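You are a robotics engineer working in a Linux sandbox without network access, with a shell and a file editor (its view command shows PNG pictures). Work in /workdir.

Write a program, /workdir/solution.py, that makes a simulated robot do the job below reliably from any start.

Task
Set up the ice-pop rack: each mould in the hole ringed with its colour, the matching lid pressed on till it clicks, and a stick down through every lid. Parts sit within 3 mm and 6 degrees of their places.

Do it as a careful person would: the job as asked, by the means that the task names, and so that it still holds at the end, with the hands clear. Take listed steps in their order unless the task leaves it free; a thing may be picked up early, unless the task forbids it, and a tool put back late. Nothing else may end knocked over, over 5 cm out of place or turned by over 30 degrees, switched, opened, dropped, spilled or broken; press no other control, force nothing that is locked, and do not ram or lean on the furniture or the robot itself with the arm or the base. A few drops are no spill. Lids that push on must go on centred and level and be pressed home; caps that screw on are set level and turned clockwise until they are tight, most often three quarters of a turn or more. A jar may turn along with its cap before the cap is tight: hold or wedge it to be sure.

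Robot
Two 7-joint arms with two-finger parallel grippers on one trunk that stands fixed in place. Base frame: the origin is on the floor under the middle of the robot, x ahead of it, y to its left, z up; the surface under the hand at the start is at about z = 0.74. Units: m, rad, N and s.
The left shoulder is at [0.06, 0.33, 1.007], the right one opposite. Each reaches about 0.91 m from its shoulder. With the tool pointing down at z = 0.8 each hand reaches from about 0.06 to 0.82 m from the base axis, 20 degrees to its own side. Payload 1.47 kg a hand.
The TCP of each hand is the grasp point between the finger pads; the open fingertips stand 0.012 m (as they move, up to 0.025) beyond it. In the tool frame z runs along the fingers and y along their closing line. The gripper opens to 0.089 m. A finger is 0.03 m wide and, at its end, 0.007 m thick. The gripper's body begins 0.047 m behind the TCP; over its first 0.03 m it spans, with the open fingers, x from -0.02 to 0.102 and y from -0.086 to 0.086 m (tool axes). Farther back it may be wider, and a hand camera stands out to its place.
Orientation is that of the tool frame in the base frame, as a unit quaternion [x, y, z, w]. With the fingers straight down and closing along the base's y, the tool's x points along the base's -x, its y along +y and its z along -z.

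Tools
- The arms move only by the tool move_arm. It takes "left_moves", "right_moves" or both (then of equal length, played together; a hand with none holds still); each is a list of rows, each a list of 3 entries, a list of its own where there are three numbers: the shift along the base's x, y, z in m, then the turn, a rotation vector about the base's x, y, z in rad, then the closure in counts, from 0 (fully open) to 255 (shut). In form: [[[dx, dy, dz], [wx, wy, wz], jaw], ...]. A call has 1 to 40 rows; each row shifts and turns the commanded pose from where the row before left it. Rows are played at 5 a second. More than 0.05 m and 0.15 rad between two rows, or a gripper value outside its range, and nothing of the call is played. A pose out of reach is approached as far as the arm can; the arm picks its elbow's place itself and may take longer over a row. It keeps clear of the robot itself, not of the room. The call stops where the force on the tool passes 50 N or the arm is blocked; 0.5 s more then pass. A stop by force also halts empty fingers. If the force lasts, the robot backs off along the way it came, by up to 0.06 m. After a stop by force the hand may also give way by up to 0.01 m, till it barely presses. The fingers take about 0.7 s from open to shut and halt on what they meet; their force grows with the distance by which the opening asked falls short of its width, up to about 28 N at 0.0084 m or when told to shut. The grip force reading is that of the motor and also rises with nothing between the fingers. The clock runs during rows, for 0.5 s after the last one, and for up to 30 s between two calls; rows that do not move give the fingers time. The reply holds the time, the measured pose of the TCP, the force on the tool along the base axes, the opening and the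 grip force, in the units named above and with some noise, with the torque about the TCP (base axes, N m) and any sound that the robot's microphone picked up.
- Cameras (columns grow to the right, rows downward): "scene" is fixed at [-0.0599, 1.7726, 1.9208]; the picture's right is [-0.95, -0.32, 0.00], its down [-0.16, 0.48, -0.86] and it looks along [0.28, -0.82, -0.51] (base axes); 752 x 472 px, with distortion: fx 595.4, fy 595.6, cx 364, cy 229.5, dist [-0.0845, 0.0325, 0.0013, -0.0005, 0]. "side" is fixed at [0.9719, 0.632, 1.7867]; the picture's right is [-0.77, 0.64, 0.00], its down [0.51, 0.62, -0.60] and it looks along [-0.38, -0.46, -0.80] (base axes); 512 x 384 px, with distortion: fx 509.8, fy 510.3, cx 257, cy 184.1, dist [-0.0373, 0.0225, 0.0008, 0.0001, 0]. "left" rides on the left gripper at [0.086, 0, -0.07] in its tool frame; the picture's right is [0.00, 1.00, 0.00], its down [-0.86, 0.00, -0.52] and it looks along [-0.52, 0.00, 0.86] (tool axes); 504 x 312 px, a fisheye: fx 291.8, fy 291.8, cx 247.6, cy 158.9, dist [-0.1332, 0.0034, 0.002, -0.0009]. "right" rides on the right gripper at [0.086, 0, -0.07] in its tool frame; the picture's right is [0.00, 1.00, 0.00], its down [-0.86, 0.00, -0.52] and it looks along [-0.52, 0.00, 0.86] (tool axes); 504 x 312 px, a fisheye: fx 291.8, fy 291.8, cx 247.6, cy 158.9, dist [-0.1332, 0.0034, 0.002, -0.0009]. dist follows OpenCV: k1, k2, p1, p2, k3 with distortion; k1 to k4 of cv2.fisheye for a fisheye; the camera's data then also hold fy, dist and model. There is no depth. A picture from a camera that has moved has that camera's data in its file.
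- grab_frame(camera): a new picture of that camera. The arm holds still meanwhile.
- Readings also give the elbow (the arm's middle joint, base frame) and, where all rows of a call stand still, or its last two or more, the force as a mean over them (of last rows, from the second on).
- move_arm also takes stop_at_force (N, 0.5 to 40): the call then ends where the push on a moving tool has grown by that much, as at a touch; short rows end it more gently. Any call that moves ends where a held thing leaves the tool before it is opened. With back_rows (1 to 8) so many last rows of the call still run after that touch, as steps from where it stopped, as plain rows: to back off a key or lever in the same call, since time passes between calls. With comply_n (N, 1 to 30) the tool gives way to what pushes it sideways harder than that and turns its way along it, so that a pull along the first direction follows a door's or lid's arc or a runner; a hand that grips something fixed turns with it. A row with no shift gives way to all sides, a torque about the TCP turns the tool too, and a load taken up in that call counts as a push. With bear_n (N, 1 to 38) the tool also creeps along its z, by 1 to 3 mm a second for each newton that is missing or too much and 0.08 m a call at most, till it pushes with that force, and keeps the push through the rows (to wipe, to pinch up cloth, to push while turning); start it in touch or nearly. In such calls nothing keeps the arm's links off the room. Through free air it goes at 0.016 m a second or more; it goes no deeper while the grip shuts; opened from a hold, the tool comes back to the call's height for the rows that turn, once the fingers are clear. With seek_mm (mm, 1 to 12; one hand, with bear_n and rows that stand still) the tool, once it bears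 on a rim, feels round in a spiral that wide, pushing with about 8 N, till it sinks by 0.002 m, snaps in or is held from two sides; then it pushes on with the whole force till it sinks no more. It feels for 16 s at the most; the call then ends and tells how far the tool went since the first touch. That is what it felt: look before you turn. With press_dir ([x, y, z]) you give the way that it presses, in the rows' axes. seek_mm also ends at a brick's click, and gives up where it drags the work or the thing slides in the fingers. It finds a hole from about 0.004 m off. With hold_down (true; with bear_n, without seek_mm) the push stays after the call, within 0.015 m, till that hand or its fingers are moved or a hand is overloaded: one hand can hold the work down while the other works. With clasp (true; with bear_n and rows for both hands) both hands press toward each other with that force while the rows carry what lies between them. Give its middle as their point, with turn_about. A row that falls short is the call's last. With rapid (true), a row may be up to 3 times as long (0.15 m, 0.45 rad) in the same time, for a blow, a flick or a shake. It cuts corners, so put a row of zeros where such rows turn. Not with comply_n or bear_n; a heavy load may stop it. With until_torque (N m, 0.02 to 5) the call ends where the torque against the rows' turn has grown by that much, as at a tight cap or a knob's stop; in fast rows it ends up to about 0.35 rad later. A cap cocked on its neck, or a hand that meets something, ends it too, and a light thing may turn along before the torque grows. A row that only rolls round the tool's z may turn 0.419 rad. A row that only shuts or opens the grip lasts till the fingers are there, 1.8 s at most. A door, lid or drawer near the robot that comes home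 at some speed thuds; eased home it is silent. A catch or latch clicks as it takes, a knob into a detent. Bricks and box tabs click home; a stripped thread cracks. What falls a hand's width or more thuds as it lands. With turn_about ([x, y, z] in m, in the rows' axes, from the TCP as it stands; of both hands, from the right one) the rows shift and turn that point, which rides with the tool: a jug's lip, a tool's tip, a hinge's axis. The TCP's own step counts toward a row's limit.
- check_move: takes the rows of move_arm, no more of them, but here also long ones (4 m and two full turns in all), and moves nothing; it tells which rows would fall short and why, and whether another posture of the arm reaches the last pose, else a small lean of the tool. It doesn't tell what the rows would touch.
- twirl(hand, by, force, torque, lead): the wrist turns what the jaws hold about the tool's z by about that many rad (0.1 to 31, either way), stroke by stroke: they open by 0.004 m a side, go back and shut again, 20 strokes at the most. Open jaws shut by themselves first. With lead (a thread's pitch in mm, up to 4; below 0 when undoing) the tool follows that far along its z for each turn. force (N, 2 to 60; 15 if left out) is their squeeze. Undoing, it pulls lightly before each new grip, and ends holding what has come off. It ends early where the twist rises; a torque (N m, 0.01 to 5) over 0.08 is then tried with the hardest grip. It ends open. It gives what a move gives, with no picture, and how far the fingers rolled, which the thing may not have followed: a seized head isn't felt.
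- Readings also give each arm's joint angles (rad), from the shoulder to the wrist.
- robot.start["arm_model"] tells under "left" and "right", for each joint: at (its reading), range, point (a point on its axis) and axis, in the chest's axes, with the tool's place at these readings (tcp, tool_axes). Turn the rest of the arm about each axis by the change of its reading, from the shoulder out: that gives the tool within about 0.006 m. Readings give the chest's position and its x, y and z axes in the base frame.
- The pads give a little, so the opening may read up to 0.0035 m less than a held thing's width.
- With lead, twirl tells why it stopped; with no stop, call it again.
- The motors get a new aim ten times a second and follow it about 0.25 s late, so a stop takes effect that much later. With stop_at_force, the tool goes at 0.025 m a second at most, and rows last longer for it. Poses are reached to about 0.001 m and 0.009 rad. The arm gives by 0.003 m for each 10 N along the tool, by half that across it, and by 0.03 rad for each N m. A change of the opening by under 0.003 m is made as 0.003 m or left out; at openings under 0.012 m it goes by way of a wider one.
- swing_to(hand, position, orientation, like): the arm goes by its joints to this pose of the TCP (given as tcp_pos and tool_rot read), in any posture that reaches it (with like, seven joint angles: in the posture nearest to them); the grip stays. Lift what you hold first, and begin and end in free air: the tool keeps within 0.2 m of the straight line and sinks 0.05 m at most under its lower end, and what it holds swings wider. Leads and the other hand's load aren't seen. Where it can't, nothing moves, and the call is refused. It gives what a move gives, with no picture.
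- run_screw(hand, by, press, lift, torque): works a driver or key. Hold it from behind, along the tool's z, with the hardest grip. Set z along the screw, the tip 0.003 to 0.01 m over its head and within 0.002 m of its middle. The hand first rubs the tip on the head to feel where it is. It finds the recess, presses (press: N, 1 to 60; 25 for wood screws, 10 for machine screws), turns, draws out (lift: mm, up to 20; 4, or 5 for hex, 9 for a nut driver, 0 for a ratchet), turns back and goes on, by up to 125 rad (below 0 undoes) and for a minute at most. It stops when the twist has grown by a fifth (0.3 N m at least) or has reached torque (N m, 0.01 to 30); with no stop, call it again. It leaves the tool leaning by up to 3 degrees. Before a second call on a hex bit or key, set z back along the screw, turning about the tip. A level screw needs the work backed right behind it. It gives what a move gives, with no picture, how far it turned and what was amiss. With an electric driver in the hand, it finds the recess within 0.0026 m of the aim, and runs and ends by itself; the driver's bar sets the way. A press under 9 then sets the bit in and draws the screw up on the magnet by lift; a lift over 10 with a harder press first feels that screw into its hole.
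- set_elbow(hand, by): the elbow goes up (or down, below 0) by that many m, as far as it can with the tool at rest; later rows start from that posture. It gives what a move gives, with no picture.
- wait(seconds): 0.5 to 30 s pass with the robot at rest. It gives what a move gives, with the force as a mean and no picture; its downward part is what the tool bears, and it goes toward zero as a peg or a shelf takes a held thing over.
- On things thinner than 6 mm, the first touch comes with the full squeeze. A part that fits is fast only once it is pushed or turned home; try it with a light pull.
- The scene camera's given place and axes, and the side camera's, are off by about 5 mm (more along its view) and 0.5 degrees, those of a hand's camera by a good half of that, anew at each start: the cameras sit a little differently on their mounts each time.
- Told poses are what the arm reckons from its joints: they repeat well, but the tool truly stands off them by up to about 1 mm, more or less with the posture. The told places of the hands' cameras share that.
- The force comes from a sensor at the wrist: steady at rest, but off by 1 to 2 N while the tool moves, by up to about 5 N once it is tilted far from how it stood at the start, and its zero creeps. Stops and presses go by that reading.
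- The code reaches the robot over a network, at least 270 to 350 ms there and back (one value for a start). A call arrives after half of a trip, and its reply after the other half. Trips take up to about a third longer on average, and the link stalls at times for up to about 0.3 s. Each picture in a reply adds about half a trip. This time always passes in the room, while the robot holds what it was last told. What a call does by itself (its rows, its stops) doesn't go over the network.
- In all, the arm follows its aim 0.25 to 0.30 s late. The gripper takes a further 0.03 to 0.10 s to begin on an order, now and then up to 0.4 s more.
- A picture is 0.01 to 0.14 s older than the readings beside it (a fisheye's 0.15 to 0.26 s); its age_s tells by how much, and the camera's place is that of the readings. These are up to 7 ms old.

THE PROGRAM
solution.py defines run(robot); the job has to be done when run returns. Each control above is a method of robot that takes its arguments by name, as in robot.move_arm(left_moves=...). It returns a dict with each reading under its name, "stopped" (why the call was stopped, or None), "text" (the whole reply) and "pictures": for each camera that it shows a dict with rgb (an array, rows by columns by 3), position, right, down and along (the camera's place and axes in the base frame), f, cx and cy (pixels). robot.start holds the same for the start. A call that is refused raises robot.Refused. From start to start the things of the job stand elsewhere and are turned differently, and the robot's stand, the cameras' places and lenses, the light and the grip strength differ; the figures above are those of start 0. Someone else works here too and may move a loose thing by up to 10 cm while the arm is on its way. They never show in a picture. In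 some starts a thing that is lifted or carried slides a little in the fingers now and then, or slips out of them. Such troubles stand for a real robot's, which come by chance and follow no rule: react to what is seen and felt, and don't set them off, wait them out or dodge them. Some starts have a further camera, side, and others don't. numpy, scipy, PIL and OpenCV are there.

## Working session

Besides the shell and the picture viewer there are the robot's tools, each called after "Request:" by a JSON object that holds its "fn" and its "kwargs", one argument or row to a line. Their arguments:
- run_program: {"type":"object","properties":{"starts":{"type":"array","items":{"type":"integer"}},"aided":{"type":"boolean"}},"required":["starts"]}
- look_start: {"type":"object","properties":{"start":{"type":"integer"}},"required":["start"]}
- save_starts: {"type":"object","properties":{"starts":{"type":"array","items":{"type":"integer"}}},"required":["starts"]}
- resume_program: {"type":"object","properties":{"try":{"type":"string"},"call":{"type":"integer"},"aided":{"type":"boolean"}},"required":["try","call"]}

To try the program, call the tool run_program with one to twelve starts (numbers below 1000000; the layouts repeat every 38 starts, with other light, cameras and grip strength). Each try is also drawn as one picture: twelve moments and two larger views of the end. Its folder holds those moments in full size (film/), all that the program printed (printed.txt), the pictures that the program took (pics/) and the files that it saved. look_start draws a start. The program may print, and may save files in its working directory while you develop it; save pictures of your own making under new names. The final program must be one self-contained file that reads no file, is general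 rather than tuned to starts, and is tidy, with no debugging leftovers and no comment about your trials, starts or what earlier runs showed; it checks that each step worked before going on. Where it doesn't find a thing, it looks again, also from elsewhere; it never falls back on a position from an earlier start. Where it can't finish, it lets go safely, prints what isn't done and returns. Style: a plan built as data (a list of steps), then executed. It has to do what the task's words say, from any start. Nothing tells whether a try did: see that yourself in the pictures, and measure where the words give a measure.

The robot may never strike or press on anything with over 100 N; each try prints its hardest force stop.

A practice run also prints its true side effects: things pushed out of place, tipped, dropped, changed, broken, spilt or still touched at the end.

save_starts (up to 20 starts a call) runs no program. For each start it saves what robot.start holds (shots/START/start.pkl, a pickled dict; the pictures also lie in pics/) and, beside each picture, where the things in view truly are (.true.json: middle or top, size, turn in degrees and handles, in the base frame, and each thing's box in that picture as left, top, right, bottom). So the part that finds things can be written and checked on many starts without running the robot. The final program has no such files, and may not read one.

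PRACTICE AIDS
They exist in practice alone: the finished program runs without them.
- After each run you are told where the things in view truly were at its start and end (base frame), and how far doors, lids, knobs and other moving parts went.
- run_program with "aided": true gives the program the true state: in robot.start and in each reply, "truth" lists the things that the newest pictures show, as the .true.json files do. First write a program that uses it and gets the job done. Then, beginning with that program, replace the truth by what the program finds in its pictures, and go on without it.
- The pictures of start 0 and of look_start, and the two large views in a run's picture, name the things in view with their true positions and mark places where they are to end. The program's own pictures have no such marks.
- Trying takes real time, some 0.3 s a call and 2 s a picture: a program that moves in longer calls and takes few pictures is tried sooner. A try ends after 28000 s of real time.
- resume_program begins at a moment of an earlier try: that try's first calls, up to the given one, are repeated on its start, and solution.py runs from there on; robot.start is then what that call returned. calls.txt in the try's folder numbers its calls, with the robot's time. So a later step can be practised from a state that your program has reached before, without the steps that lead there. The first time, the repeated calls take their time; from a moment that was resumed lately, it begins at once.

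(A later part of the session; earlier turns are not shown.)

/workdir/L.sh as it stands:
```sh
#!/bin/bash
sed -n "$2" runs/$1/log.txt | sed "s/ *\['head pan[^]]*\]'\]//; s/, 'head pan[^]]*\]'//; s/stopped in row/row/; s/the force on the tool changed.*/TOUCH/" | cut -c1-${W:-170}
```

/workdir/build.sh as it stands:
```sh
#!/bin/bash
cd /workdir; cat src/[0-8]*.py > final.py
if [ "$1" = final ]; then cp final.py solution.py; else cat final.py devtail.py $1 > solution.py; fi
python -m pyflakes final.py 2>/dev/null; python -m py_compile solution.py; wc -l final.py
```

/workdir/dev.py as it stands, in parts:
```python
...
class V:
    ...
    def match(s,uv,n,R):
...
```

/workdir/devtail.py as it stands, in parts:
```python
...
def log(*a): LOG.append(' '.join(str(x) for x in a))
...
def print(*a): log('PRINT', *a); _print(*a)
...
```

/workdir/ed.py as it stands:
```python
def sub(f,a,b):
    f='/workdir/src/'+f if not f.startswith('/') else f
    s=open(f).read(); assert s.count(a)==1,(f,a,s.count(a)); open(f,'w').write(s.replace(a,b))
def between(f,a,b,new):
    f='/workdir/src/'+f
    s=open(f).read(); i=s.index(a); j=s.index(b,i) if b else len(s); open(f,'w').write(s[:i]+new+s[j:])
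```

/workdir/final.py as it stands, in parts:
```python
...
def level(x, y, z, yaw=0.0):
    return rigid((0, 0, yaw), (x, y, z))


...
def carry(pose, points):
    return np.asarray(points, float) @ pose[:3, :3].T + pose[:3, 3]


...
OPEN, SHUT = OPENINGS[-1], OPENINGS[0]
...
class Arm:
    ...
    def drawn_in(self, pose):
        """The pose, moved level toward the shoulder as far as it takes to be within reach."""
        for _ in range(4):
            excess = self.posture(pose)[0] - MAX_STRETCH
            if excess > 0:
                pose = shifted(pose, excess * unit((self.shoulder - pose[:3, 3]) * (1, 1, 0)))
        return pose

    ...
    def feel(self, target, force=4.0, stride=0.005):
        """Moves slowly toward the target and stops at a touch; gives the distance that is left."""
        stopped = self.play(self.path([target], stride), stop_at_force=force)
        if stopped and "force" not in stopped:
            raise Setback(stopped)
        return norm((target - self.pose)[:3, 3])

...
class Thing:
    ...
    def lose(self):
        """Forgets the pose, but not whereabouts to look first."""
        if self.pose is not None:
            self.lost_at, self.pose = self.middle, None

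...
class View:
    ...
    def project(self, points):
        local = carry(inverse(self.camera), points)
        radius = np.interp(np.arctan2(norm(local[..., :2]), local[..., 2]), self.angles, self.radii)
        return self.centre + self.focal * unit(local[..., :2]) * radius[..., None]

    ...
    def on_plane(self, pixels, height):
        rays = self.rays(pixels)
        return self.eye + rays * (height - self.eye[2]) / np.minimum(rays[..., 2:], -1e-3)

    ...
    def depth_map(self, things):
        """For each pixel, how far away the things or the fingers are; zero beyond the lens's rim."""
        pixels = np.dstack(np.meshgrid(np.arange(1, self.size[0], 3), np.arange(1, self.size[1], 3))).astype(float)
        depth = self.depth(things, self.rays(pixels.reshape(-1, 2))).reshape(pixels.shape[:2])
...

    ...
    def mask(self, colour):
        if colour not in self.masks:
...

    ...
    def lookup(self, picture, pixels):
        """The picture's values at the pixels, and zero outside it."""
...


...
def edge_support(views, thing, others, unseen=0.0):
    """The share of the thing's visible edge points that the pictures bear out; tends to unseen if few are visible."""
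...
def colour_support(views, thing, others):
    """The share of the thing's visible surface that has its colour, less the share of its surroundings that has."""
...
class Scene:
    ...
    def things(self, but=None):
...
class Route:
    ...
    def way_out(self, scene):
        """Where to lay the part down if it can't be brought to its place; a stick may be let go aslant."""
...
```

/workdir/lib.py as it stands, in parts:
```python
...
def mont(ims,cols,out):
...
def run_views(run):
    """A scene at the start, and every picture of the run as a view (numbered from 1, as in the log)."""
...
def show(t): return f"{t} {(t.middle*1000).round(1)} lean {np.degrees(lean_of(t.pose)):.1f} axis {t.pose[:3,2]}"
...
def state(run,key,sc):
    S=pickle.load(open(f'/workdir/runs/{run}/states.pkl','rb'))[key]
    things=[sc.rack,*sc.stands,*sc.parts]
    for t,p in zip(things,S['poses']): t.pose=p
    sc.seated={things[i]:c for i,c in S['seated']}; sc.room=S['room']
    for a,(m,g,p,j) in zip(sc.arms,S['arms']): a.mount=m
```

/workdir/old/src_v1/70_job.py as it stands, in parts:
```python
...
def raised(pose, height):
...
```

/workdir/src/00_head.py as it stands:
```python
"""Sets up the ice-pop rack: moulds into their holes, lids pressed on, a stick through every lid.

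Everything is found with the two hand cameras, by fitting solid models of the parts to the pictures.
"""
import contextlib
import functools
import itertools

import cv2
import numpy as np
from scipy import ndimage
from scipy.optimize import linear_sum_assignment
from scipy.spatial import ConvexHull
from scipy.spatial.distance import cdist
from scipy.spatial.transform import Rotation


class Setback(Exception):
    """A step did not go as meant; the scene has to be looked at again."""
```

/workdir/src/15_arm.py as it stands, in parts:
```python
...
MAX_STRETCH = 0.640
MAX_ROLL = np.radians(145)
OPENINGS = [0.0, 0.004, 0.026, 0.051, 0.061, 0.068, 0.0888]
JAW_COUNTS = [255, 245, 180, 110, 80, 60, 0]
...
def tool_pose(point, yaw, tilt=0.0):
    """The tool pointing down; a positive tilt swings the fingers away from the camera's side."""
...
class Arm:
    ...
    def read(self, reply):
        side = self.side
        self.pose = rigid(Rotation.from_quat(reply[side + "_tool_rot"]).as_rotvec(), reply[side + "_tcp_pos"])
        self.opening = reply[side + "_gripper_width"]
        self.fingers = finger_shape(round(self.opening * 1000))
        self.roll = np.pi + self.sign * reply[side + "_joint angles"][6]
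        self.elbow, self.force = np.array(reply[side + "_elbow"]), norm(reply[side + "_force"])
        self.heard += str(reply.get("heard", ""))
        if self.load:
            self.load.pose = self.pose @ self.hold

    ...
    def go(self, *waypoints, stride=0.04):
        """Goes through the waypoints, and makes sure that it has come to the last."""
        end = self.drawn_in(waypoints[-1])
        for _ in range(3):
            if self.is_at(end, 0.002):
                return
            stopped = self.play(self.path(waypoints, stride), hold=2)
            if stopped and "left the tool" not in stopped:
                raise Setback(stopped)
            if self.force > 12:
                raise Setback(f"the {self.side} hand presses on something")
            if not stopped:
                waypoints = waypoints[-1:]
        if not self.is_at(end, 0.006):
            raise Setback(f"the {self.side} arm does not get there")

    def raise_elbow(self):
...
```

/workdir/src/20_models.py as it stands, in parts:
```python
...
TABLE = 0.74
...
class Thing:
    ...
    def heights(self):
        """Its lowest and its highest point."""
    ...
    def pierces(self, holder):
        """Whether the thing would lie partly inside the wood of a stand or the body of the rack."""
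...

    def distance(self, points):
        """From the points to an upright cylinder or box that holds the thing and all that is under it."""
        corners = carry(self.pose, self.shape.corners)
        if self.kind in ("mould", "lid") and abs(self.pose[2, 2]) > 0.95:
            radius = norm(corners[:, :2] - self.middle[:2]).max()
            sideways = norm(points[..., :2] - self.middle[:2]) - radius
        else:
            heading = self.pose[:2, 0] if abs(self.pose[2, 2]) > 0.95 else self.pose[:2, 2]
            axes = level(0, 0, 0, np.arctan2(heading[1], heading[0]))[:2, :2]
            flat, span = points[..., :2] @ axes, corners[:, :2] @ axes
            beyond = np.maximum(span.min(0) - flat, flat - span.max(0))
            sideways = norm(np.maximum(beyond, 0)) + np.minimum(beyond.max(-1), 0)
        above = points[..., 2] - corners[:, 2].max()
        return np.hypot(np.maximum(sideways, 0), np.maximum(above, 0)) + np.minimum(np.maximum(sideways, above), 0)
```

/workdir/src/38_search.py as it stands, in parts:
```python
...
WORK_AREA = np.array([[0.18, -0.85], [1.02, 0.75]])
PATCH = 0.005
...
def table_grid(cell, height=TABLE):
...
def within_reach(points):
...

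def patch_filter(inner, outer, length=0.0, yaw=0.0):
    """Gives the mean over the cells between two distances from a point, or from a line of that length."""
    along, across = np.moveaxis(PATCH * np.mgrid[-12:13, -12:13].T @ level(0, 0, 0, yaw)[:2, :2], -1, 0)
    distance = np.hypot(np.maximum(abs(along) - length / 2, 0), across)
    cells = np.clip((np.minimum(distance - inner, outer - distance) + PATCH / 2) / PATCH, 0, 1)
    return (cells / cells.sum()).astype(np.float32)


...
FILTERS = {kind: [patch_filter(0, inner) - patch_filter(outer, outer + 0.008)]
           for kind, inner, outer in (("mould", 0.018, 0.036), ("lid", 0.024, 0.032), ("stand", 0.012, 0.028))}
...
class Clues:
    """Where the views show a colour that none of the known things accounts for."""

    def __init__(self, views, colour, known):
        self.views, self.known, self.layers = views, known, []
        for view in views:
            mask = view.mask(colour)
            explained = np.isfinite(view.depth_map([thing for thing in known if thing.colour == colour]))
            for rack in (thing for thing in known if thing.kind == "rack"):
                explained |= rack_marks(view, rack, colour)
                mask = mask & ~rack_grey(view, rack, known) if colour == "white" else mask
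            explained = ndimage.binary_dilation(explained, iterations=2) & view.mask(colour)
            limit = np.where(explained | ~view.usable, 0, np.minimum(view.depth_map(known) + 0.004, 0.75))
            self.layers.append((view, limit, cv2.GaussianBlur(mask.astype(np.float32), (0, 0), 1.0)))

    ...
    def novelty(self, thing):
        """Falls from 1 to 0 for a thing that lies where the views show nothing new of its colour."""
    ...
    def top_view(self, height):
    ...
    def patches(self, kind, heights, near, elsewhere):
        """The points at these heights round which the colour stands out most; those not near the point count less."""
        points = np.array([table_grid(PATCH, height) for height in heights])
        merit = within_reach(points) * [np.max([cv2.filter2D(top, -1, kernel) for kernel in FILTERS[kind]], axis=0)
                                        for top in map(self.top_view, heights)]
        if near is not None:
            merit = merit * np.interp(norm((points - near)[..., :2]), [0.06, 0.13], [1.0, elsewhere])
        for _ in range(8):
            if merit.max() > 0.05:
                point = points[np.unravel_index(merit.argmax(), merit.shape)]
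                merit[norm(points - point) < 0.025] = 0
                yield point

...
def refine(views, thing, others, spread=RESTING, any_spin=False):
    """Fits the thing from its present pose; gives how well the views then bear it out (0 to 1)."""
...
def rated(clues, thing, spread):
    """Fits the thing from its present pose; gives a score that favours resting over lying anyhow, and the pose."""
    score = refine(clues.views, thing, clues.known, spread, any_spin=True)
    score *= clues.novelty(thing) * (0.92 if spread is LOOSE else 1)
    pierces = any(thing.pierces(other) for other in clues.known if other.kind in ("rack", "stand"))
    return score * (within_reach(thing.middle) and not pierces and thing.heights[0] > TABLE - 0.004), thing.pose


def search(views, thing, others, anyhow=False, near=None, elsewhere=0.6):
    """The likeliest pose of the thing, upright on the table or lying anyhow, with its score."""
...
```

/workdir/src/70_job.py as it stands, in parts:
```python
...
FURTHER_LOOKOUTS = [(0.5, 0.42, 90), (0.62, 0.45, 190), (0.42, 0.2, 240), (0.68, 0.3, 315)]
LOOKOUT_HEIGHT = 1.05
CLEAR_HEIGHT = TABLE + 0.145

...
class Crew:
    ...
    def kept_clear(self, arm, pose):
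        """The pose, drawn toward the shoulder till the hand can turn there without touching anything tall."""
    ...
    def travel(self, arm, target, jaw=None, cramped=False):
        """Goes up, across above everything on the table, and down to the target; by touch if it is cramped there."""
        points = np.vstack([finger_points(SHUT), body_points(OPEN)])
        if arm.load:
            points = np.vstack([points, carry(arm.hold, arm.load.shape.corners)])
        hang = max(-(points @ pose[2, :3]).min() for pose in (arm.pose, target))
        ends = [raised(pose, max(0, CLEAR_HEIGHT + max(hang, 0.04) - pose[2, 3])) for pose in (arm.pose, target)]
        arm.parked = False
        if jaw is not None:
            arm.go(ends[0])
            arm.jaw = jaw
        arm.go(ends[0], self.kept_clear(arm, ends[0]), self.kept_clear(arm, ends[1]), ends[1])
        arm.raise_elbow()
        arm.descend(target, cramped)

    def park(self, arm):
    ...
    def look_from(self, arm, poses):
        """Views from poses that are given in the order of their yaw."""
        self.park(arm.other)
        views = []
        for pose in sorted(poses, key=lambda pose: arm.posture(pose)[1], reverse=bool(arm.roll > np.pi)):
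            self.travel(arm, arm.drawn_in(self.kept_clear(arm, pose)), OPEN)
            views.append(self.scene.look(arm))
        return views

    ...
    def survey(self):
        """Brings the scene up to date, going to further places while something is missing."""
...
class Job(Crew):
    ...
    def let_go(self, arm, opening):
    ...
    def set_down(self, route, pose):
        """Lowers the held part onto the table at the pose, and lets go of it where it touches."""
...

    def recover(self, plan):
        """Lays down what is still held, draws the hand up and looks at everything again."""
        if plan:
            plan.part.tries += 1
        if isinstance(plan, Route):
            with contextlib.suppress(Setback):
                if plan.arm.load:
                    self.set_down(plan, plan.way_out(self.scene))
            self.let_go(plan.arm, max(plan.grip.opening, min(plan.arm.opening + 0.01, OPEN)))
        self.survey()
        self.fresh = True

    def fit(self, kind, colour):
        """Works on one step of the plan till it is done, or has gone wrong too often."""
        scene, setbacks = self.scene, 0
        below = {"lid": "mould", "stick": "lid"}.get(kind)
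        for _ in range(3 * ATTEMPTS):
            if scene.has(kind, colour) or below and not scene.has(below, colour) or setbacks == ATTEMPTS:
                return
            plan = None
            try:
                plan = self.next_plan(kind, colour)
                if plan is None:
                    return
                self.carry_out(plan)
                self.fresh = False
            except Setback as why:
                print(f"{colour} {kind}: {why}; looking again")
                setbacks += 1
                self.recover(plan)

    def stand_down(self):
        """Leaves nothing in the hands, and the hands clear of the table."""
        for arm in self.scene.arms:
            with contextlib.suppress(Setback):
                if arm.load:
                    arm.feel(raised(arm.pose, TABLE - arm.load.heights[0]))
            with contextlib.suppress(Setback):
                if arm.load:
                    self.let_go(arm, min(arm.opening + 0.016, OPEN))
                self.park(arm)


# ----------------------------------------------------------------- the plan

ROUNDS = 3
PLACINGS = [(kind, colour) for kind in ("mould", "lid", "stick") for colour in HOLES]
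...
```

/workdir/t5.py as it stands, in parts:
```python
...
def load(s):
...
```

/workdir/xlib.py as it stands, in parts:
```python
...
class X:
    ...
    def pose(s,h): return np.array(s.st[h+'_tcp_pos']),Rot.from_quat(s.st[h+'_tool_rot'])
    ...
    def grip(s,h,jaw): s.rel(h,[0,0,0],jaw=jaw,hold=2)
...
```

View /workdir/v/a.png

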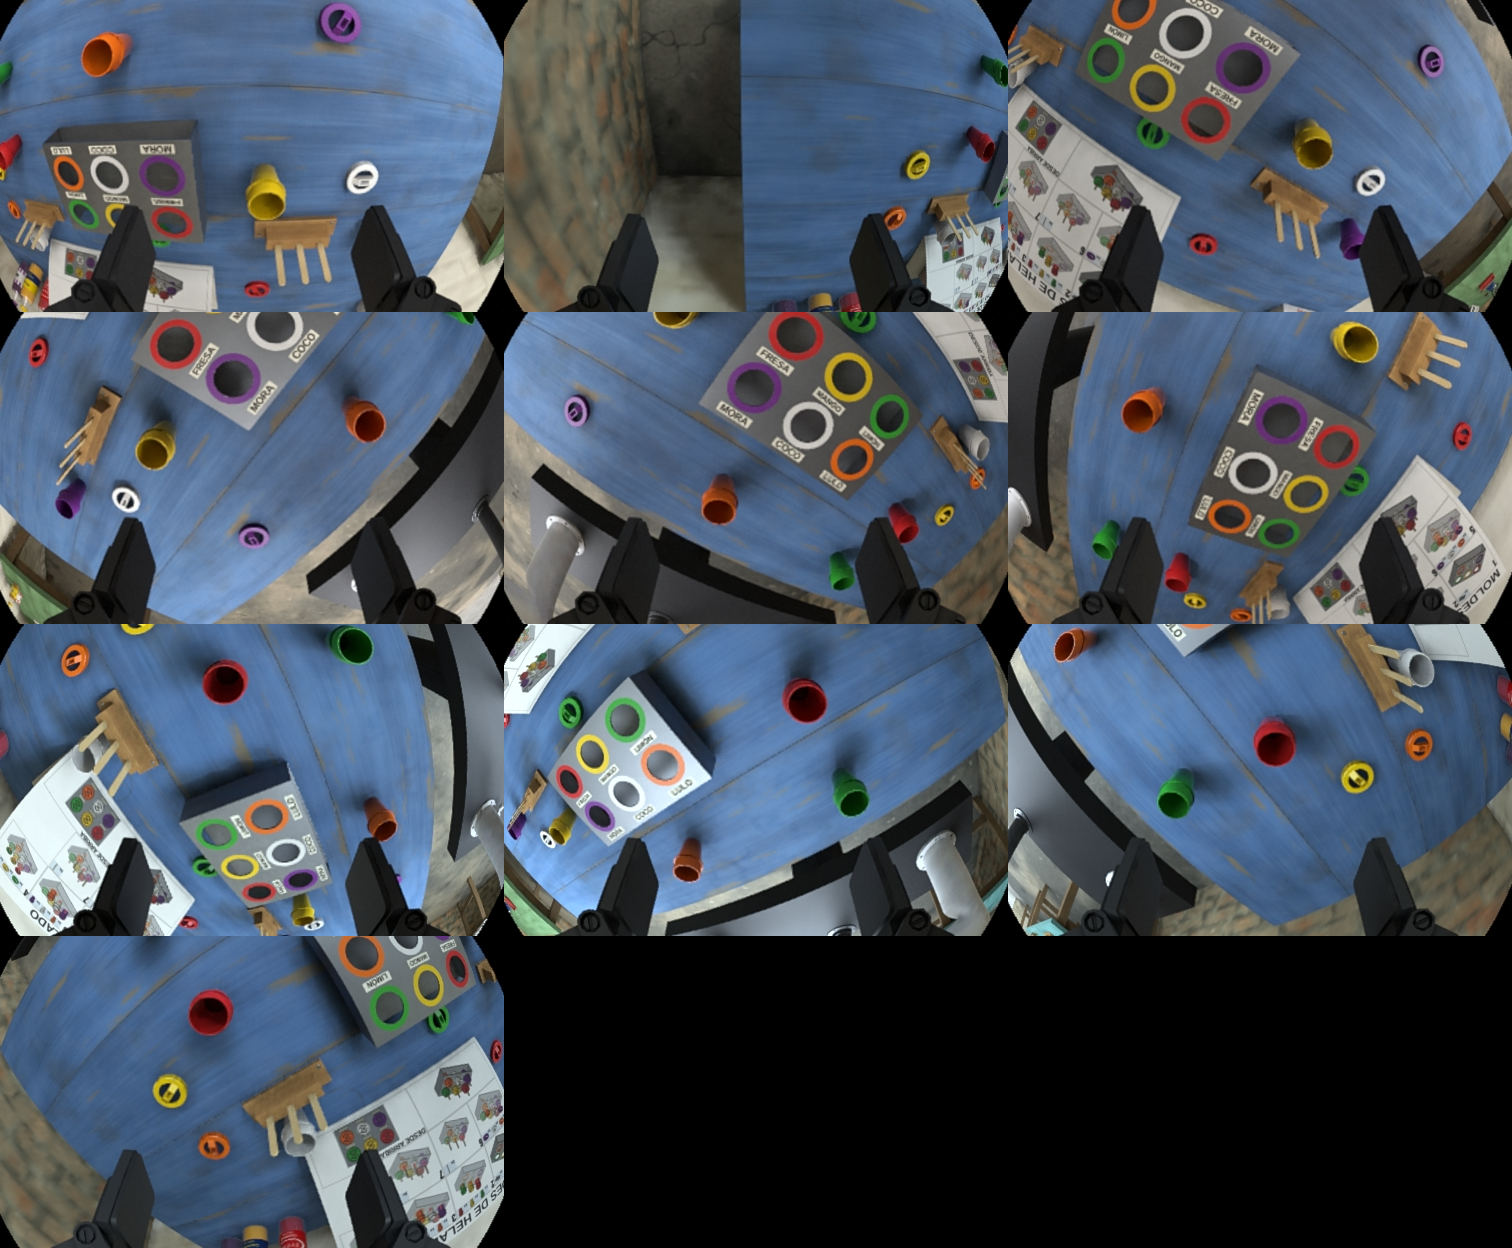

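```bash
cd /workdir && cp -r src old/src_030 && cat > e.py <<'EOF'
from ed import *
sub('00_head.py','''    """A step did not go as meant; the scene has to be looked at again."""
''','''    """A step did not go as meant; the scene has to be looked at again."""


class Stall(Setback):
    """An arm came to a halt short of its aim, without touching anything."""
''')
sub('15_arm.py','''        self.roll = np.pi + self.sign * reply[side + "_joint angles"][6]
''','''        self.joints = list(reply[side + "_joint angles"])
        self.roll = np.pi + self.sign * self.joints[6]
''')
sub('15_arm.py','''            raise Setback(f"the {self.side} arm does not get there")
''','''            raise Stall(f"the {self.side} arm does not get there")

    def unwind(self, point):
        """Swings a shoulder that has turned back to front into its usual posture, high up on the way to the point."""
        bearing = self.bearing(point)
        spot = carry(level(*self.shoulder[:2], HIGH, bearing), (0.5, 0, 0))
        with contextlib.suppress(Stall):
            self.go(raised(self.pose, 0.05), tool_pose(spot, bearing + np.clip(self.roll, 1.0, 5.3)))
        like = [float(-self.sign * bearing), 0.3, 0.0, self.joints[3], 0.0, *self.joints[5:]]
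        with contextlib.suppress(self.robot.Refused):
            self.read(self.robot.swing_to(hand=self.side, position=self.pose[:3, 3].tolist(), like=like,
                                          orientation=Rotation.from_matrix(self.pose[:3, :3]).as_quat().tolist()))
''')
sub('15_arm.py','''MAX_ROLL = np.radians(145)
''','''MAX_ROLL, MAX_SHOULDER_TURN = np.radians(145), np.radians(100)
HIGH = 1.05
''')
sub('70_job.py','''LOOKOUT_HEIGHT = 1.05
''','')
s=open('src/70_job.py').read().replace('LOOKOUT_HEIGHT','HIGH'); open('src/70_job.py','w').write(s)
sub('70_job.py','''        arm.go(ends[0], self.kept_clear(arm, ends[0]), self.kept_clear(arm, ends[1]), ends[1])
        arm.raise_elbow()
''','''        way = [ends[0], self.kept_clear(arm, ends[0]), self.kept_clear(arm, ends[1]), ends[1]]
        with contextlib.suppress(Stall):
            arm.go(*way)
        if abs(arm.joints[0]) > MAX_SHOULDER_TURN and arm.other.parked:
            arm.unwind(target[:3, 3])
        arm.raise_elbow()
        arm.go(*way[2:])
''')
sub('38_search.py','''def patch_filter(''','''def table_top(views):
    """The cells of the grid that lie within the outline of what the views show as table."""
    points = table_grid(PATCH)
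    seen = np.any([view.lookup(view.mask("table"), view.project(points)) for view in views], axis=0)
    pieces, count = ndimage.label(ndimage.binary_opening(seen, np.ones((5, 5))))
    if not count:
        return np.ones_like(seen)
    largest = pieces == 1 + np.bincount(pieces.ravel())[1:].argmax()
    outline = cv2.convexHull(cv2.findNonZero(largest.astype(np.uint8)))
    return cv2.fillConvexPoly(np.zeros(seen.shape, np.uint8), outline, 1) > 0


def patch_filter(''')
sub('38_search.py','''        merit = within_reach(points) * [np.max([cv2.filter2D(top, -1, kernel) for kernel in FILTERS[kind]], axis=0)
                                        for top in map(self.top_view, heights)]
''','''        merit = np.array([np.max([cv2.filter2D(top, -1, kernel) for kernel in FILTERS[kind]], axis=0)
                          for top in map(self.top_view, heights)]) * within_reach(points) * table_top(self.views)
''')
sub('38_search.py','''    pierces = any(thing.pierces(other) for other in clues.known if other.kind in ("rack", "stand"))
    return score * (within_reach(thing.middle) and not pierces and thing.heights[0] > TABLE - 0.004), thing.pose
''','''    return score * (within_reach(thing.middle) and thing.could_lie(clues.known)), thing.pose
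''')
sub('20_models.py','''    def distance(self, points):''','''    def could_lie(self, others):
        """Whether the table or one of the other things bears it, and it is sunk in none."""
        lift, points = self.heights[0] - TABLE, carry(self.pose, self.shape.points)
        borne = lift < 0.01 or any(other.distance(points).min() < 0.008 for other in others)
        sunk = lift < -0.004 or any(self.pierces(other) for other in others if other.kind in ("rack", "stand"))
        return borne and not sunk

    def distance(self, points):''')
EOF
python e.py && cat > t33.py <<'EOF'
from lib import *
run=sys.argv[1]
sc,first,views=run_views(run)
V=first+views[1:9]
S=pickle.load(open(f'runs/{run}/states.pkl','rb')); state(run,list(S)[0],sc)
m=sc.moulds['white']; m.pose=None
cl=Clues(V,'white',sc.things(m))
print([ (p*1000).round() for p in cl.patches('mould',[TABLE+0.037],None,0.6)])
t=time.time(); s,p=search(V,m,sc.things(m)); m.pose=p; print(s,show(m) if p is not None else None,time.time()-t)
m.pose=level(0.769,-0.211,TABLE); print(refine(V,m,sc.things()),show(m),edge_support(V,m,sc.things()),colour_support(V,m,sc.things()),cl.novelty(m))
for v in V: print('%.2f %.2f'%(edge_support([v],m,sc.things()),colour_support([v],m,sc.things())),end=' | ')
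top=cl.top_view(TABLE+0.037); T=table_top(V)
im=np.dstack([top*255,top*255,T*120+0*top]).astype(np.uint8)
mont([cv2.resize(im,None,fx=3,fy=3,interpolation=cv2.INTER_NEAREST)],1,'v/a.png')
EOF
python t33.py 030_start112
```

```text
[array([335., 745., 777.]), array([380., 745., 777.]), array([280., 345., 777.]), array([795., 745., 777.]), array([285., 315., 777.]), array([455., 745., 777.]), array([755., 745., 777.]), array([280., 400., 777.])]
0.2203324867342488 white mould [377.3 773.6 775. ] lean 0.1 axis [-0.  0.  1.] 6.045939207077026
0.5352146785209855 white mould [ 769.6 -212.   777.2] lean 0.1 axis [-0.  0.  1.] 0.8324715615305067 0.6429224771798671 1
0.82 0.48 | 0.82 0.35 | 0.74 0.61 | 0.00 0.00 | 0.85 0.85 | 0.87 0.77 | 0.67 0.46 | 0.00 0.00 | 0.71 0.72 | 0.70 0.62 | 
```

View /workdir/v/a.png

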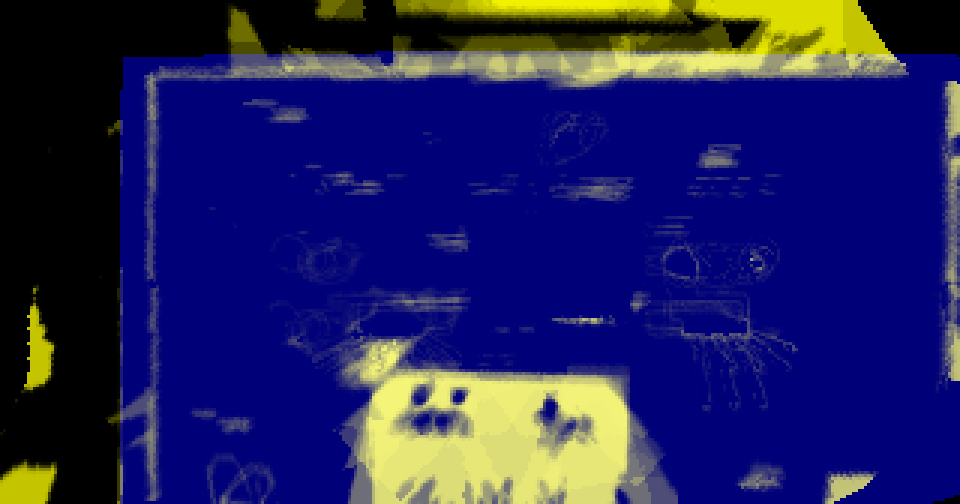

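```bash
cd /workdir && cat > e.py <<'EOF'
from ed import *
between('38_search.py','def table_top(views):','def patch_filter(','''def table_top(views):
    """The cells of the grid that lie well within the outline of what the views show as table."""
    points = table_grid(PATCH)
    seen = np.any([view.lookup(view.mask("table"), view.project(points)) for view in views], axis=0)
    pieces, count = ndimage.label(ndimage.binary_opening(seen, np.ones((5, 5))))
    largest = pieces == 1 + np.bincount(pieces.ravel())[1:].argmax() if count else np.ones_like(seen)
    outline = cv2.convexHull(cv2.findNonZero(largest.astype(np.uint8)))
    return cv2.erode(cv2.fillConvexPoly(np.zeros(seen.shape, np.uint8), outline, 1), np.ones((5, 5), np.uint8))


''')
sub('38_search.py','''        self.views, self.known, self.layers = views, known, []
        for view in views:
            mask = view.mask(colour)
            explained = np.isfinite(view.depth_map([thing for thing in known if thing.colour == colour]))
''','''        self.views, self.known, self.layers, self.table = views, known, [], table_top(views)
        for view in views:
            mask, cells = view.mask(colour), (view.on_plane(view.pixels, TABLE)[..., :2] - WORK_AREA[0]) / PATCH
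            explained = cv2.remap(self.table, cells[..., ::-1].astype(np.float32), None, cv2.INTER_NEAREST) == 0
            explained |= np.isfinite(view.depth_map([thing for thing in known if thing.colour == colour]))
''')
sub('38_search.py','* within_reach(points) * table_top(self.views)','* within_reach(points) * self.table')
sub('38_search.py','"""Where the views show a colour that none of the known things accounts for."""','"""Where the views show a colour over the table that none of the known things accounts for."""')
EOF
python e.py; grep -n "def patch_filter" src/38_search.py; python t33.py 030_start112; cat t29.py
```

```text
27:def patch_filter(inner, outer, length=0.0, yaw=0.0):
[array([ 765., -205.,  777.]), array([ 815., -115.,  777.]), array([945., 175., 777.]), array([ 945., -225.,  777.]), array([ 840., -120.,  777.]), array([945.,  95., 777.]), array([830.,  35., 777.]), array([825.,  95., 777.])]
0.5337009503033073 white mould [ 769.6 -212.   777.2] lean 0.1 axis [-0.  0.  1.] 6.809772968292236
0.5352146785209855 white mould [ 769.6 -212.   777.2] lean 0.1 axis [-0.  0.  1.] 0.8324715615305067 0.6429224771798671 1
0.82 0.48 | 0.82 0.35 | 0.74 0.61 | 0.00 0.00 | 0.85 0.85 | 0.87 0.77 | 0.67 0.46 | 0.00 0.00 | 0.71 0.72 | 0.70 0.62 | from lib import *
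# first sight from recorded first surveys
for s in map(int,sys.argv[1:]):
    r,arms,views,T=load_survey(s); sc=Scene(r)
    for v in views: v.arm=sc.arms[v.arm.side=='right']
    t=time.time(); sc.first_sight(views); worst=0
    for p in sc.parts:
        if p.pose is not None:
            c=[x for x in T if x['name'].endswith(p.kind) and (p.kind=='stick' or x['name'].startswith(p.colour))]
            if c: worst=max(worst,min(norm(p.middle-x['centre']) for x in c))
    print(s,'missing',[str(p) for p in sc.parts if p.pose is None],'worst %.1f'%(worst*1000),'%.0fs'%(time.time()-t),flush=True)
```

View /workdir/v/a.png

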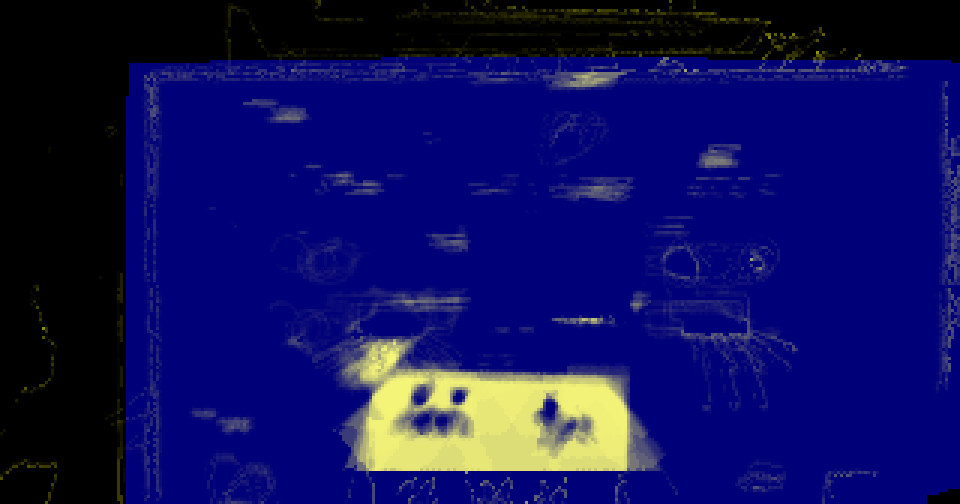

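```bash
cd /workdir && cat > e.py <<'EOF'
from ed import *
sub('70_job.py','''            self.travel(arm, arm.drawn_in(self.kept_clear(arm, pose)), OPEN)
            views.append''','''            with contextlib.suppress(Stall):
                self.travel(arm, arm.drawn_in(self.kept_clear(arm, pose)), OPEN)
            views.append''')
between('70_job.py','    def recover(self, plan):','    def fit(self','''    def release(self, arm, opening=SHUT):
        """Lowers what the hand still holds till it touches, and opens the fingers a little."""
        with contextlib.suppress(Setback):
            if arm.load:
                arm.feel(raised(arm.pose, TABLE - 0.003 - arm.load.heights[0]))
                arm.load.lose()
        self.let_go(arm, np.clip(arm.opening + 0.012, opening, OPEN))

    def recover(self, plan):
        """Lays down what is still held, draws the hand up and looks at everything again."""
        if plan:
            plan.part.tries += 1
        if isinstance(plan, Route):
            for pose in (plan.way_out(self.scene), plan.start) if plan.arm.load else ():
                with contextlib.suppress(Setback):
                    if plan.arm.load:
                        self.set_down(plan, pose)
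            self.release(plan.arm, plan.grip.opening)
        self.survey()
        self.fresh = True

''')
between('70_job.py','    def stand_down(self):','\n\n# ----------------------------------------------------------------- the plan','''    def stand_down(self):
        """Leaves nothing in the hands, and the hands clear of the table."""
        for arm in self.scene.arms:
            with contextlib.suppress(Setback):
                if arm.load:
                    self.release(arm)
                self.park(arm)
''')
EOF
python e.py; ./build.sh; grep -n -E "PICK|!!|seek" runs/030_start114/log.txt | cut -c1-150
```

```text
1951 final.py
54:PICK green mould [ 519.6 -451.9  777.3] yaw -94.3 lean 0.3 by right lean -0>+0 w 0.0466 cost 0.6 to green
79:PICK yellow mould [519.5 291.1 776.8] yaw 67.4 lean 0.1 by left lean +0>-0 w 0.0466 cost 0.8 to yellow
106:PICK red mould [ 595.8 -336.6  777. ] yaw -105.6 lean 0.3 by right lean +0>-0 w 0.0466 cost 0.6 to red
131:PICK orange mould [625.  308.2 776.5] yaw 82.7 lean 0.1 by left lean -9>-9 w 0.0466 cost 0.8 to orange
159:PICK white mould [ 486.4 -338.   778.3] yaw 157.0 lean 0.5 by right lean -1>-0 w 0.0466 cost 0.7 to white
186:PICK purple mould [323.1 357.4 776.8] yaw 138.6 lean 0.3 by right lean -9>-9 w 0.0466 cost 0.7 to purple
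213:PICK green lid [ 543.  -246.8  749.1] yaw 138.2 lean 0.2 by right lean +0>-0 w 0.0535 cost 0.9 to green
245:PICK yellow lid [ 730.2 -161.1  749.3] yaw -12.8 lean 0.2 by right lean -18>-18 w 0.0535 cost 1.8 to yellow
256:!! SETBACK the fingers met something on their way to the yellow lid
294:PICK yellow lid [ 729.8 -161.   750.2] yaw -13.3 lean 0.3 by right lean -18>-18 w 0.0535 cost 4.6 to yellow
307:!! SETBACK the fingers met something on their way to the yellow lid
344:PICK yellow lid [ 729.7 -160.8  750.6] yaw -13.5 lean 0.3 by right lean -18>-18 w 0.0535 cost 5.7 to yellow
366:  #231 t553.0 move r n8 {'bear_n': 10, 'seek_mm': 4} p[460.4  -3.7 846.6] F[0.2, 0.5, 0.2] w53.9 q7 60 el1.28 STOP stopped in row 8 (right hand): 
376:PICK red lid [394.8 262.1 749.5] yaw 130.3 lean 0.3 by right lean -0>+0 w 0.0535 cost 0.9 to red
405:PICK orange lid [707.6  38.5 749.8] yaw -163.1 lean 0.3 by right lean +18>+18 w 0.0535 cost 2.9 to orange
424:  #273 t657.8 move r n8 {'bear_n': 10, 'seek_mm': 4} p[421.  105.9 845.7] F[2.4, -4.9, 8.5] w53.2 q7 4 el1.20   ['the right tool went since the fi
435:!! SETBACK the orange lid did not click
468:PICK orange lid [420.6 101.  826.1] yaw 5.2 lean 0.4 by left lean -9>-9 w 0.0535 cost 2.5 to orange
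498:PICK white lid [736.6 124.1 749.9] yaw 21.1 lean 0.4 by left lean +0>-0 w 0.0535 cost 246.8 to white
519:  #339 t842.9 move l n8 {'bear_n': 10, 'seek_mm': 4} p[495.2  73.4 839.9] F[3.6, 1.0, 7.3] w53.2 q7 39 el1.27   ['the left tool went since the fir
531:PICK purple lid [538.9 466.  748.8] yaw -152.9 lean 0.1 by left lean +0>+0 w 0.0535 cost 0.9 to purple
552:  #364 t907.9 move l n8 {'bear_n': 10, 'seek_mm': 4} p[571.   46.  840.8] F[-0.7, -0.2, 1.1] w53.6 q7 -34 el1.24 STOP stopped in row 8 (left hand)
562:PICK wood stick [672.2 254.  807.3] yaw 89.9 lean 0.1 by left lean -0>-0 w 0.002 cost 0.2 to green
591:PICK wood stick [672.5 288.1 807.5] yaw 90.0 lean 0.2 by left lean -0>+0 w 0.002 cost 0.2 to yellow
621:PICK wood stick [672.1 322.4 807.1] yaw 90.0 lean 0.2 by left lean +0>-0 w 0.002 cost 0.2 to red
651:PICK wood stick [ 671.4 -213.2  807. ] yaw 89.8 lean 0.3 by right lean +0>-0 w 0.002 cost 0.3 to orange
685:PICK wood stick [ 671.6 -248.2  806.8] yaw 89.9 lean 0.2 by right lean +0>+0 w 0.002 cost 0.3 to white
717:PICK wood stick [ 672.1 -281.9  807.2] yaw 89.9 lean 0.2 by right lean -0>-0 w 0.002 cost 0.3 to purple
```

```bash
cd /workdir && ./L.sh 030_start114 '245,257p;299,307p;349,375p'; echo; W=200 ./L.sh 030_start114 '412,436p'
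```

```text
PICK yellow lid [ 730.2 -161.1  749.3] yaw -12.8 lean 0.2 by right lean -18>-18 w 0.0535 cost 1.8 to yellow
  #158 t367.3 move r n15  p[ 726.5 -163.3  925.5] F[0.0, 0.2, -0.1] w67.9 q7 -23 el1.23   
  #159 t369.3 move r n5  p[ 727.2 -162.7  842.9] F[-0.1, 0.1, -0.1] w67.9 q7 -24 el1.20   
  #160 look right pic37
    refine yellow lid 0.64 (e 0.69) [ 730.  -160.8  750. ] yaw -13.0 lean 0.3 moved [-0.2  0.2  0.7] 
  #161 t371.8 move r n4  p[ 727.  -162.5  801.3] F[-0.2, 0.0, 4.3] w67.9 q7 -24 el1.19   
  #162 t373.3 move r n3  p[ 727.7 -163.2  800.7] F[-0.4, 0.2, 7.3] w67.9 q7 -24 el1.19   
  #163 t374.9 move r n3  p[ 727.8 -162.7  800.8] F[-0.2, 0.2, 9.6] w67.9 q7 -24 el1.19   
  #164 look right pic38
    refine yellow lid 0.69 (e 0.74) [ 730.2 -161.1  750.3] yaw -12.4 lean 0.3 moved [ 0.2 -0.3  0.3] 
  #165 t377.0 move r n7 {'stop_at_force': 4.0} p[ 727.7 -161.9  801.7] F[-0.3, 0.4, 2.6] w67.9 q7 -25 el1.19 STOP row 3 (right hand): TOUCH
!! SETBACK the fingers met something on their way to the yellow lid
PRINT yellow lid: the fingers met something on their way to the yellow lid; looking again
  #190 look right pic47
    refine yellow lid 0.65 (e 0.69) [ 730.2 -160.9  750.2] yaw -12.8 lean 0.2 moved [0.4 0.1 0. ] 
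  #191 t451.4 move r n4  p[ 727.9 -163.4  801.2] F[-0.2, -0.2, 3.2] w67.9 q7 -33 el1.19   
  #192 t452.9 move r n3  p[ 727.1 -162.9  800.6] F[-0.2, -0.3, 6.1] w67.9 q7 -33 el1.19   
  #193 t454.5 move r n3  p[ 728.2 -163.5  800.8] F[-0.2, -0.9, 7.2] w67.9 q7 -32 el1.18   
  #194 look right pic48
    refine yellow lid 0.72 (e 0.77) [ 730.2 -161.2  750.5] yaw -13.0 lean 0.3 moved [ 0.  -0.3  0.3] 
  #195 t456.5 move r n7 {'stop_at_force': 4.0} p[ 727.6 -163.7  801.1] F[0.1, -0.1, 2.1] w67.9 q7 -32 el1.19 STOP row 2 (right hand): TOUCH
!! SETBACK the fingers met something on their way to the yellow lid
    refine yellow lid 0.70 (e 0.75) [ 730.1 -160.7  750.8] yaw -12.4 lean 0.2 moved [0.5 0.1 0.2] 
  #219 t524.7 move r n4  p[ 726.6 -161.1  799.2] F[-0.1, -0.3, -0.4] w67.9 q7 3 el1.18   
  #220 look right pic58
    refine yellow lid 0.78 (e 0.84) [ 730.3 -160.8  750.9] yaw -12.8 lean 0.3 moved [ 0.2 -0.1  0.1] 
  #221 t527.6 move r n6 {'stop_at_force': 4.0} p[ 726.  -160.9  769. ] F[0.1, -0.4, -0.3] w67.9 q7 1 el1.17   
  #222 t529.6 move r n3  p[ 726.1 -160.8  769.3] F[0.0, -0.5, -0.3] w53.9 q7 1 el1.17   
  #223 t531.5 move r n5  p[ 726.  -161.2  825.3] F[0.0, -0.3, -0.7] w53.9 q7 2 el1.19   
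PUT yellow lid
  #224 t535.5 move r n15  p[462.2  -0.5 925.1] F[0.2, -0.4, -0.7] w53.9 q7 60 el1.29   
  #225 t537.3 move r n4  p[463.5  -0.8 865.6] F[-0.1, -0.4, -0.5] w53.9 q7 60 el1.28   
  #226 look right pic59
    track grey rack True e 0.83 moved [-0.6  0.1 -0.3] 
    load yellow lid slid 0.3 [467.7  -1.6 847.2] yaw -19.9 lean 0.6 
  #227 t539.8 move r n3  p[462.7  -1.1 855.4] F[0.0, -0.2, -0.7] w53.9 q7 59 el1.28   
  #228 t541.4 move r n3  p[462.2  -1.8 854.6] F[0.1, -0.3, -0.6] w53.9 q7 59 el1.28   
  #229 t542.9 move r n3  p[462.   -1.3 854.6] F[0.1, -0.3, -0.7] w53.9 q7 60 el1.28   
  #230 t544.7 move r n7 {'stop_at_force': 3.0} p[462.3  -1.  851. ] F[0.0, -0.4, -0.7] w53.9 q7 60 el1.28 STOP row 4 (right hand): TOUCH
  #231 t553.0 move r n8 {'bear_n': 10, 'seek_mm': 4} p[460.4  -3.7 846.6] F[0.2, 0.5, 0.2] w53.9 q7 60 el1.28 STOP row 8 (right hand): it sank and bears again, or is held
  #232 t554.8 move r n3  p[460.4  -3.7 846.6] F[0.1, -0.3, -0.5] w67.9 q7 60 el1.28   
  #233 t556.4 move r n3  p[473.4  -2.6 865.8] F[0.2, -0.3, -0.5] w67.9 q7 57 el1.28   
  #234 t558.1 move r n3  p[473.3  -2.5 865.7] F[0.0, -0.4, -0.5] w41.3 q7 58 el1.28   
  #235 t560.3 move r n7 {'stop_at_force': 3.0} p[474.   -2.  855.8] F[-0.1, -0.2, 0.2] w41.3 q7 57 el1.28 STOP row 6 (right hand): TOUCH
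  #236 t564.1 move r n27 {'stop_at_force': 18} p[475.4   1.  854.2] F[-1.1, -0.1, 3.2] w40.3 q7 57 el1.28 STOP row 15 (right hand): TOUCH
  #237 t566.1 move r n5  p[475.8   0.7 928.2] F[0.1, -0.3, -0.7] w40.3 q7 57 el1.29   
  #238 look right pic60
    track grey rack True e 0.81 moved [0.1 0.2 0.2] 
    refine yellow lid 0.70 (e 0.75) [466.5  -2.5 825.5] yaw -17.8 lean 2.6 moved [-0.  -1.2  0.8] 

    refine orange lid 0.78 (e 0.85) [706.9  37.5 750.5] yaw -161.9 lean 0.3 moved [-0.1 -0.7 -0.2] 
  #265 t622.5 move r n7 {'stop_at_force': 4.0} p[706.6  34.  769.2] F[-0.1, -0.2, -0.5] w67.5 q7 109 el1.09   
  #266 t624.3 move r n3  p[706.5  34.  769.3] F[-0.2, -0.2, -0.4] w53.2 q7 109 el1.09   
  #267 t626.1 move r n4  p[706.3  33.8 801.3] F[0.1, -0.2, -0.7] w53.2 q7 110 el1.10   
PUT orange lid
  #268 t633.6 move r n32  p[421.4 103.4 924.9] F[0.1, -0.1, -0.4] w53.2 q7 6 el1.21   
  #269 t635.3 move r n4  p[420.7 103.7 865.6] F[0.2, -0.2, -0.3] w53.2 q7 6 el1.20   
  #270 look right pic67
    track grey rack True e 0.81 moved [ 0.4 -0.3  0.4] 
    load orange lid slid 0.7 [418.1 100.6 846.8] yaw -19.7 lean 0.5 
  #271 t637.9 move r n3  p[420.8 104.1 855.6] F[0.1, -0.1, -0.5] w53.2 q7 5 el1.20   
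  #272 t639.9 move r n8 {'stop_at_force': 3.0} p[421.5 104.5 850.9] F[0.0, -0.1, -0.5] w53.2 q7 6 el1.20 STOP row 5 (right hand): TOUCH
  #273 t657.8 move r n8 {'bear_n': 10, 'seek_mm': 4} p[421.  105.9 845.7] F[2.4, -4.9, 8.5] w53.2 q7 4 el1.20   ['the right tool went since the first touch: [-0.0011, 0.0013, 0.0001]']
  #274 t659.9 move r n3  p[421.1 105.9 845.9] F[0.1, -0.2, -0.3] w67.9 q7 4 el1.20   
  #275 t661.4 move r n3  p[409.3  98.1 860.7] F[-0.1, -0.1, -0.3] w67.9 q7 4 el1.21   
  #276 t663.0 move r n3  p[413.9  96.5 866. ] F[0.1, 0.0, -0.4] w67.9 q7 4 el1.21   
  #277 t664.9 move r n3  p[413.7  96.6 866. ] F[0.1, -0.1, -0.4] w41.3 q7 4 el1.21   
  #278 t667.0 move r n7 {'stop_at_force': 3.0} p[413.5  95.9 855.6] F[-0.1, -0.4, 0.3] w41.3 q7 4 el1.21 STOP row 6 (right hand): TOUCH
  #279 t670.2 move r n27 {'stop_at_force': 18} p[414.8  95.2 855.4] F[1.9, -2.4, 4.7] w42.0 q7 4 el1.21 STOP row 12 (right hand): TOUCH
  #280 t675.2 move r n27 {'stop_at_force': 30} p[416.9  96.5 855.2] F[0.3, -0.6, 3.8] w42.7 q7 3 el1.21 STOP row 20 (right hand): TOUCH
  #281 t681.1 move r n27 {'stop_at_force': 40} p[421.3  97.5 854.8] F[0.9, -1.1, 4.1] w40.3 q7 2 el1.21 STOP row 25 (right hand): TOUCH
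  #282 t683.1 move r n5  p[420.7  97.4 927.3] F[0.0, -0.1, -0.3] w40.9 q7 3 el1.22   
  #283 t684.6 move r n3  p[420.6  97.5 929.1] F[-0.2, 0.0, -0.4] w40.9 q7 3 el1.22   
!! SETBACK the orange lid did not click
PRINT orange lid: the orange lid did not click; looking again
```

```bash
cd /workdir && cat > t34.py <<'EOF'
import pickle,sys,numpy as np,re
from scipy.spatial.transform import Rotation as R
np.set_printoptions(suppress=True,linewidth=200,precision=1)
for run in sys.argv[1:]:
    st,rec=pickle.load(open(f'runs/{run}/rec.pkl','rb'))
    L=open(f'runs/{run}/log.txt').read().split('\n'); print('==',run)
    for i,l in enumerate(L):
        if l.startswith('PUT') and 'lid' in l:
            pk=[x for x in L[:i] if x.startswith('PICK')][-1]; out=[l[4:10],re.search(r'by (\w)\w+ lean (\S+)',pk).group(1,2)]
            p0=None
            for m in L[i+1:i+60]:
                if m.startswith(('PICK','SURVEY','LOOKINTO')): break
                g=re.match(r'  #(\d+) t\S+ move (\w)',m)
                if g:
                    n,kw,r=rec[int(g.group(1))-1]; h={'l':'left','r':'right'}[g.group(2)]; p=np.array(r[h+'_tcp_pos'])*1000; Rm=R.from_quat(r[h+'_tool_rot']).as_matrix()
                    c='C' if r.get('heard') else ''
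                    if kw.get('stop_at_force')==3.0 and r[h+'_gripper_width']>0.05:
                        p0=p; pre=np.array([x for x in rec[:int(g.group(1))-1] if x[0]=='move_arm' and h+'_moves' in x[1]][-1][2][h+'_tcp_pos'])*1000
                        out.append(f"down {pre[2]-p[2]:.1f}{'T' if r['stopped'] else ''}{c}")
                    elif 'seek_mm' in kw:
                        d=p-p0; out.append(f"seek dz {d[2]:.1f} tool xy {(Rm.T@(d*[1,1,0]))[:2]} base {d[:2]}{c}")
                    elif kw.get('stop_at_force',0)>10: out.append(f"P{kw['stop_at_force']}{c}")
                    elif c: out.append('C?')
                if 'refine' in m: out.append(re.search(r'lean (\S+) moved (.*)',m).group(0))
            print(*out)
EOF
python t34.py 030_start104 030_start106 030_start107 030_start109 030_start114
```

```text
== 030_start104
green  ('r', '+0>-0') down 10.4 P18C lean 0.8 moved [2.1 0.9 2.4] 
yellow ('r', '-9>-9') down 6.5T seek dz -6.2 tool xy [-3.   1.1] base [-2.6 -2. ] P18C lean 0.3 moved [1.1 0.1 2.4] 
red li ('l', '-18>-18') down 10.0T P18C lean 2.9 moved [ 0.6  0.5 -0.4] 
orange ('r', '+0>+0') down 11.4T P18C lean 0.4 moved [1.4 0.3 1.2] 
white  ('l', '-0>-0') down 10.6T P18C lean 0.6 moved [ 0.6 -0.6  1.7] 
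purple ('l', '-0>-0') down 10.4T P18 P30C lean 0.5 moved [ 1.5 -0.6  1.4] 
== 030_start106
green  ('r', '+0>-0') down 10.0T P18C lean 1.1 moved [ 1.9 -0.7  3.4] 
yellow ('r', '+0>+0') down 10.0T P18C lean 1.6 moved [0.6 1.1 2.6] 
red li ('r', '+1>+0') down 10.1T P18 P30C lean 0.6 moved [1.3 1.2 3.1] 
orange ('r', '+0>-0') down 5.8T seek dz -6.3 tool xy [ 0.3 -1.5] base [-1.1  1.1] P18C lean 2.0 moved [0.6 1.6 2.3] 
white  ('r', '-0>-0') down 10.2T P18C lean 2.1 moved [1.2 1.1 1.9] 
purple ('l', '+0>+0') down 10.3T P18 P30C lean 0.8 moved [ 0.8 -1.3  2. ] 
== 030_start107
green  ('r', '-0>+0') down 10.1T P18C lean 1.2 moved [ 1.1 -0.6  2.4] 
yellow ('r', '+18>+18') down 10.0T P18C lean 0.7 moved [1.8 0.7 2.5] 
red li ('r', '+0>+0') down 9.1T P18C lean 1.2 moved [1.7 1.  2.4] 
orange ('r', '-0>-0') down 4.6T seek dz -6.4 tool xy [0.2 0.2] base [ 0.  -0.3] P18 P30C lean 0.6 moved [ 0.5 -1.7  2.1] 
white  ('r', '-9>-9') down 4.5T seek dz -5.5 tool xy [-1.  -2.1] base [-2.1  1. ] P18 P30C lean 2.2 moved [0.6 1.1 1.9] 
purple ('l', '-0>-0') down 10.2T P18C lean 1.2 moved [ 1.  -0.8  1.4] 
== 030_start109
green  ('r', '-0>-0') down 9.8T P18C lean 0.6 moved [ 1.4 -0.1  2.6] 
yellow ('r', '-0>-0') down 5.1T seek dz -7.6 tool xy [ 3.8 -0.2] base [2.3 3. ] P18C lean 1.6 moved [1.2 1.7 2.4] 
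red li ('r', '+9>+9') down 6.2T seek dz -3.7 tool xy [-0.6  2.5] base [-2.1 -1.4] P18C lean 0.8 moved [ 0.3 -1.7  2.6] 
orange ('l', '+0>-0') down 10.8 P18C lean 1.0 moved [ 0.2 -1.4  1.8] 
white  ('l', '-1>-0') down 10.0T P18C lean 2.0 moved [ 0.3 -0.7  0.4] 
purple ('l', '+0>-0') down 9.5T P18C lean 1.4 moved [0.2 0.3 1.4] 
== 030_start114
green  ('r', '+0>-0') down 9.2T P18 P30C lean 0.7 moved [1.2 0.3 2. ] 
yellow ('r', '-18>-18') down 3.6T seek dz -4.4 tool xy [-1.6  2.8] base [-1.9 -2.7] P18C lean 2.6 moved [-0.  -1.2  0.8] 
red li ('r', '-0>+0') down 10.1T P18C lean 0.9 moved [ 2.  -0.6  2.5] 
orange ('r', '+18>+18') down 4.7T seek dz -5.2 tool xy [ 0.6 -1.4] base [-0.5  1.4] P18 P30 P40
orange ('l', '-9>-9') down 10.2T P18 P30C lean 0.7 moved [ 0.3 -1.7  1.9] 
white  ('l', '+0>-0') down 5.5T seek dz -7.4 tool xy [0.9 0. ] base [0.9 0.1] P18C lean 1.0 moved [0.7 0.5 1.4] 
purple ('l', '+0>+0') down 6.1T seek dz -5.6 tool xy [ 1.3 -0.8] base [ 1.3 -0.8] P18C lean 1.0 moved [ 1.  -0.7  2.2] 
```

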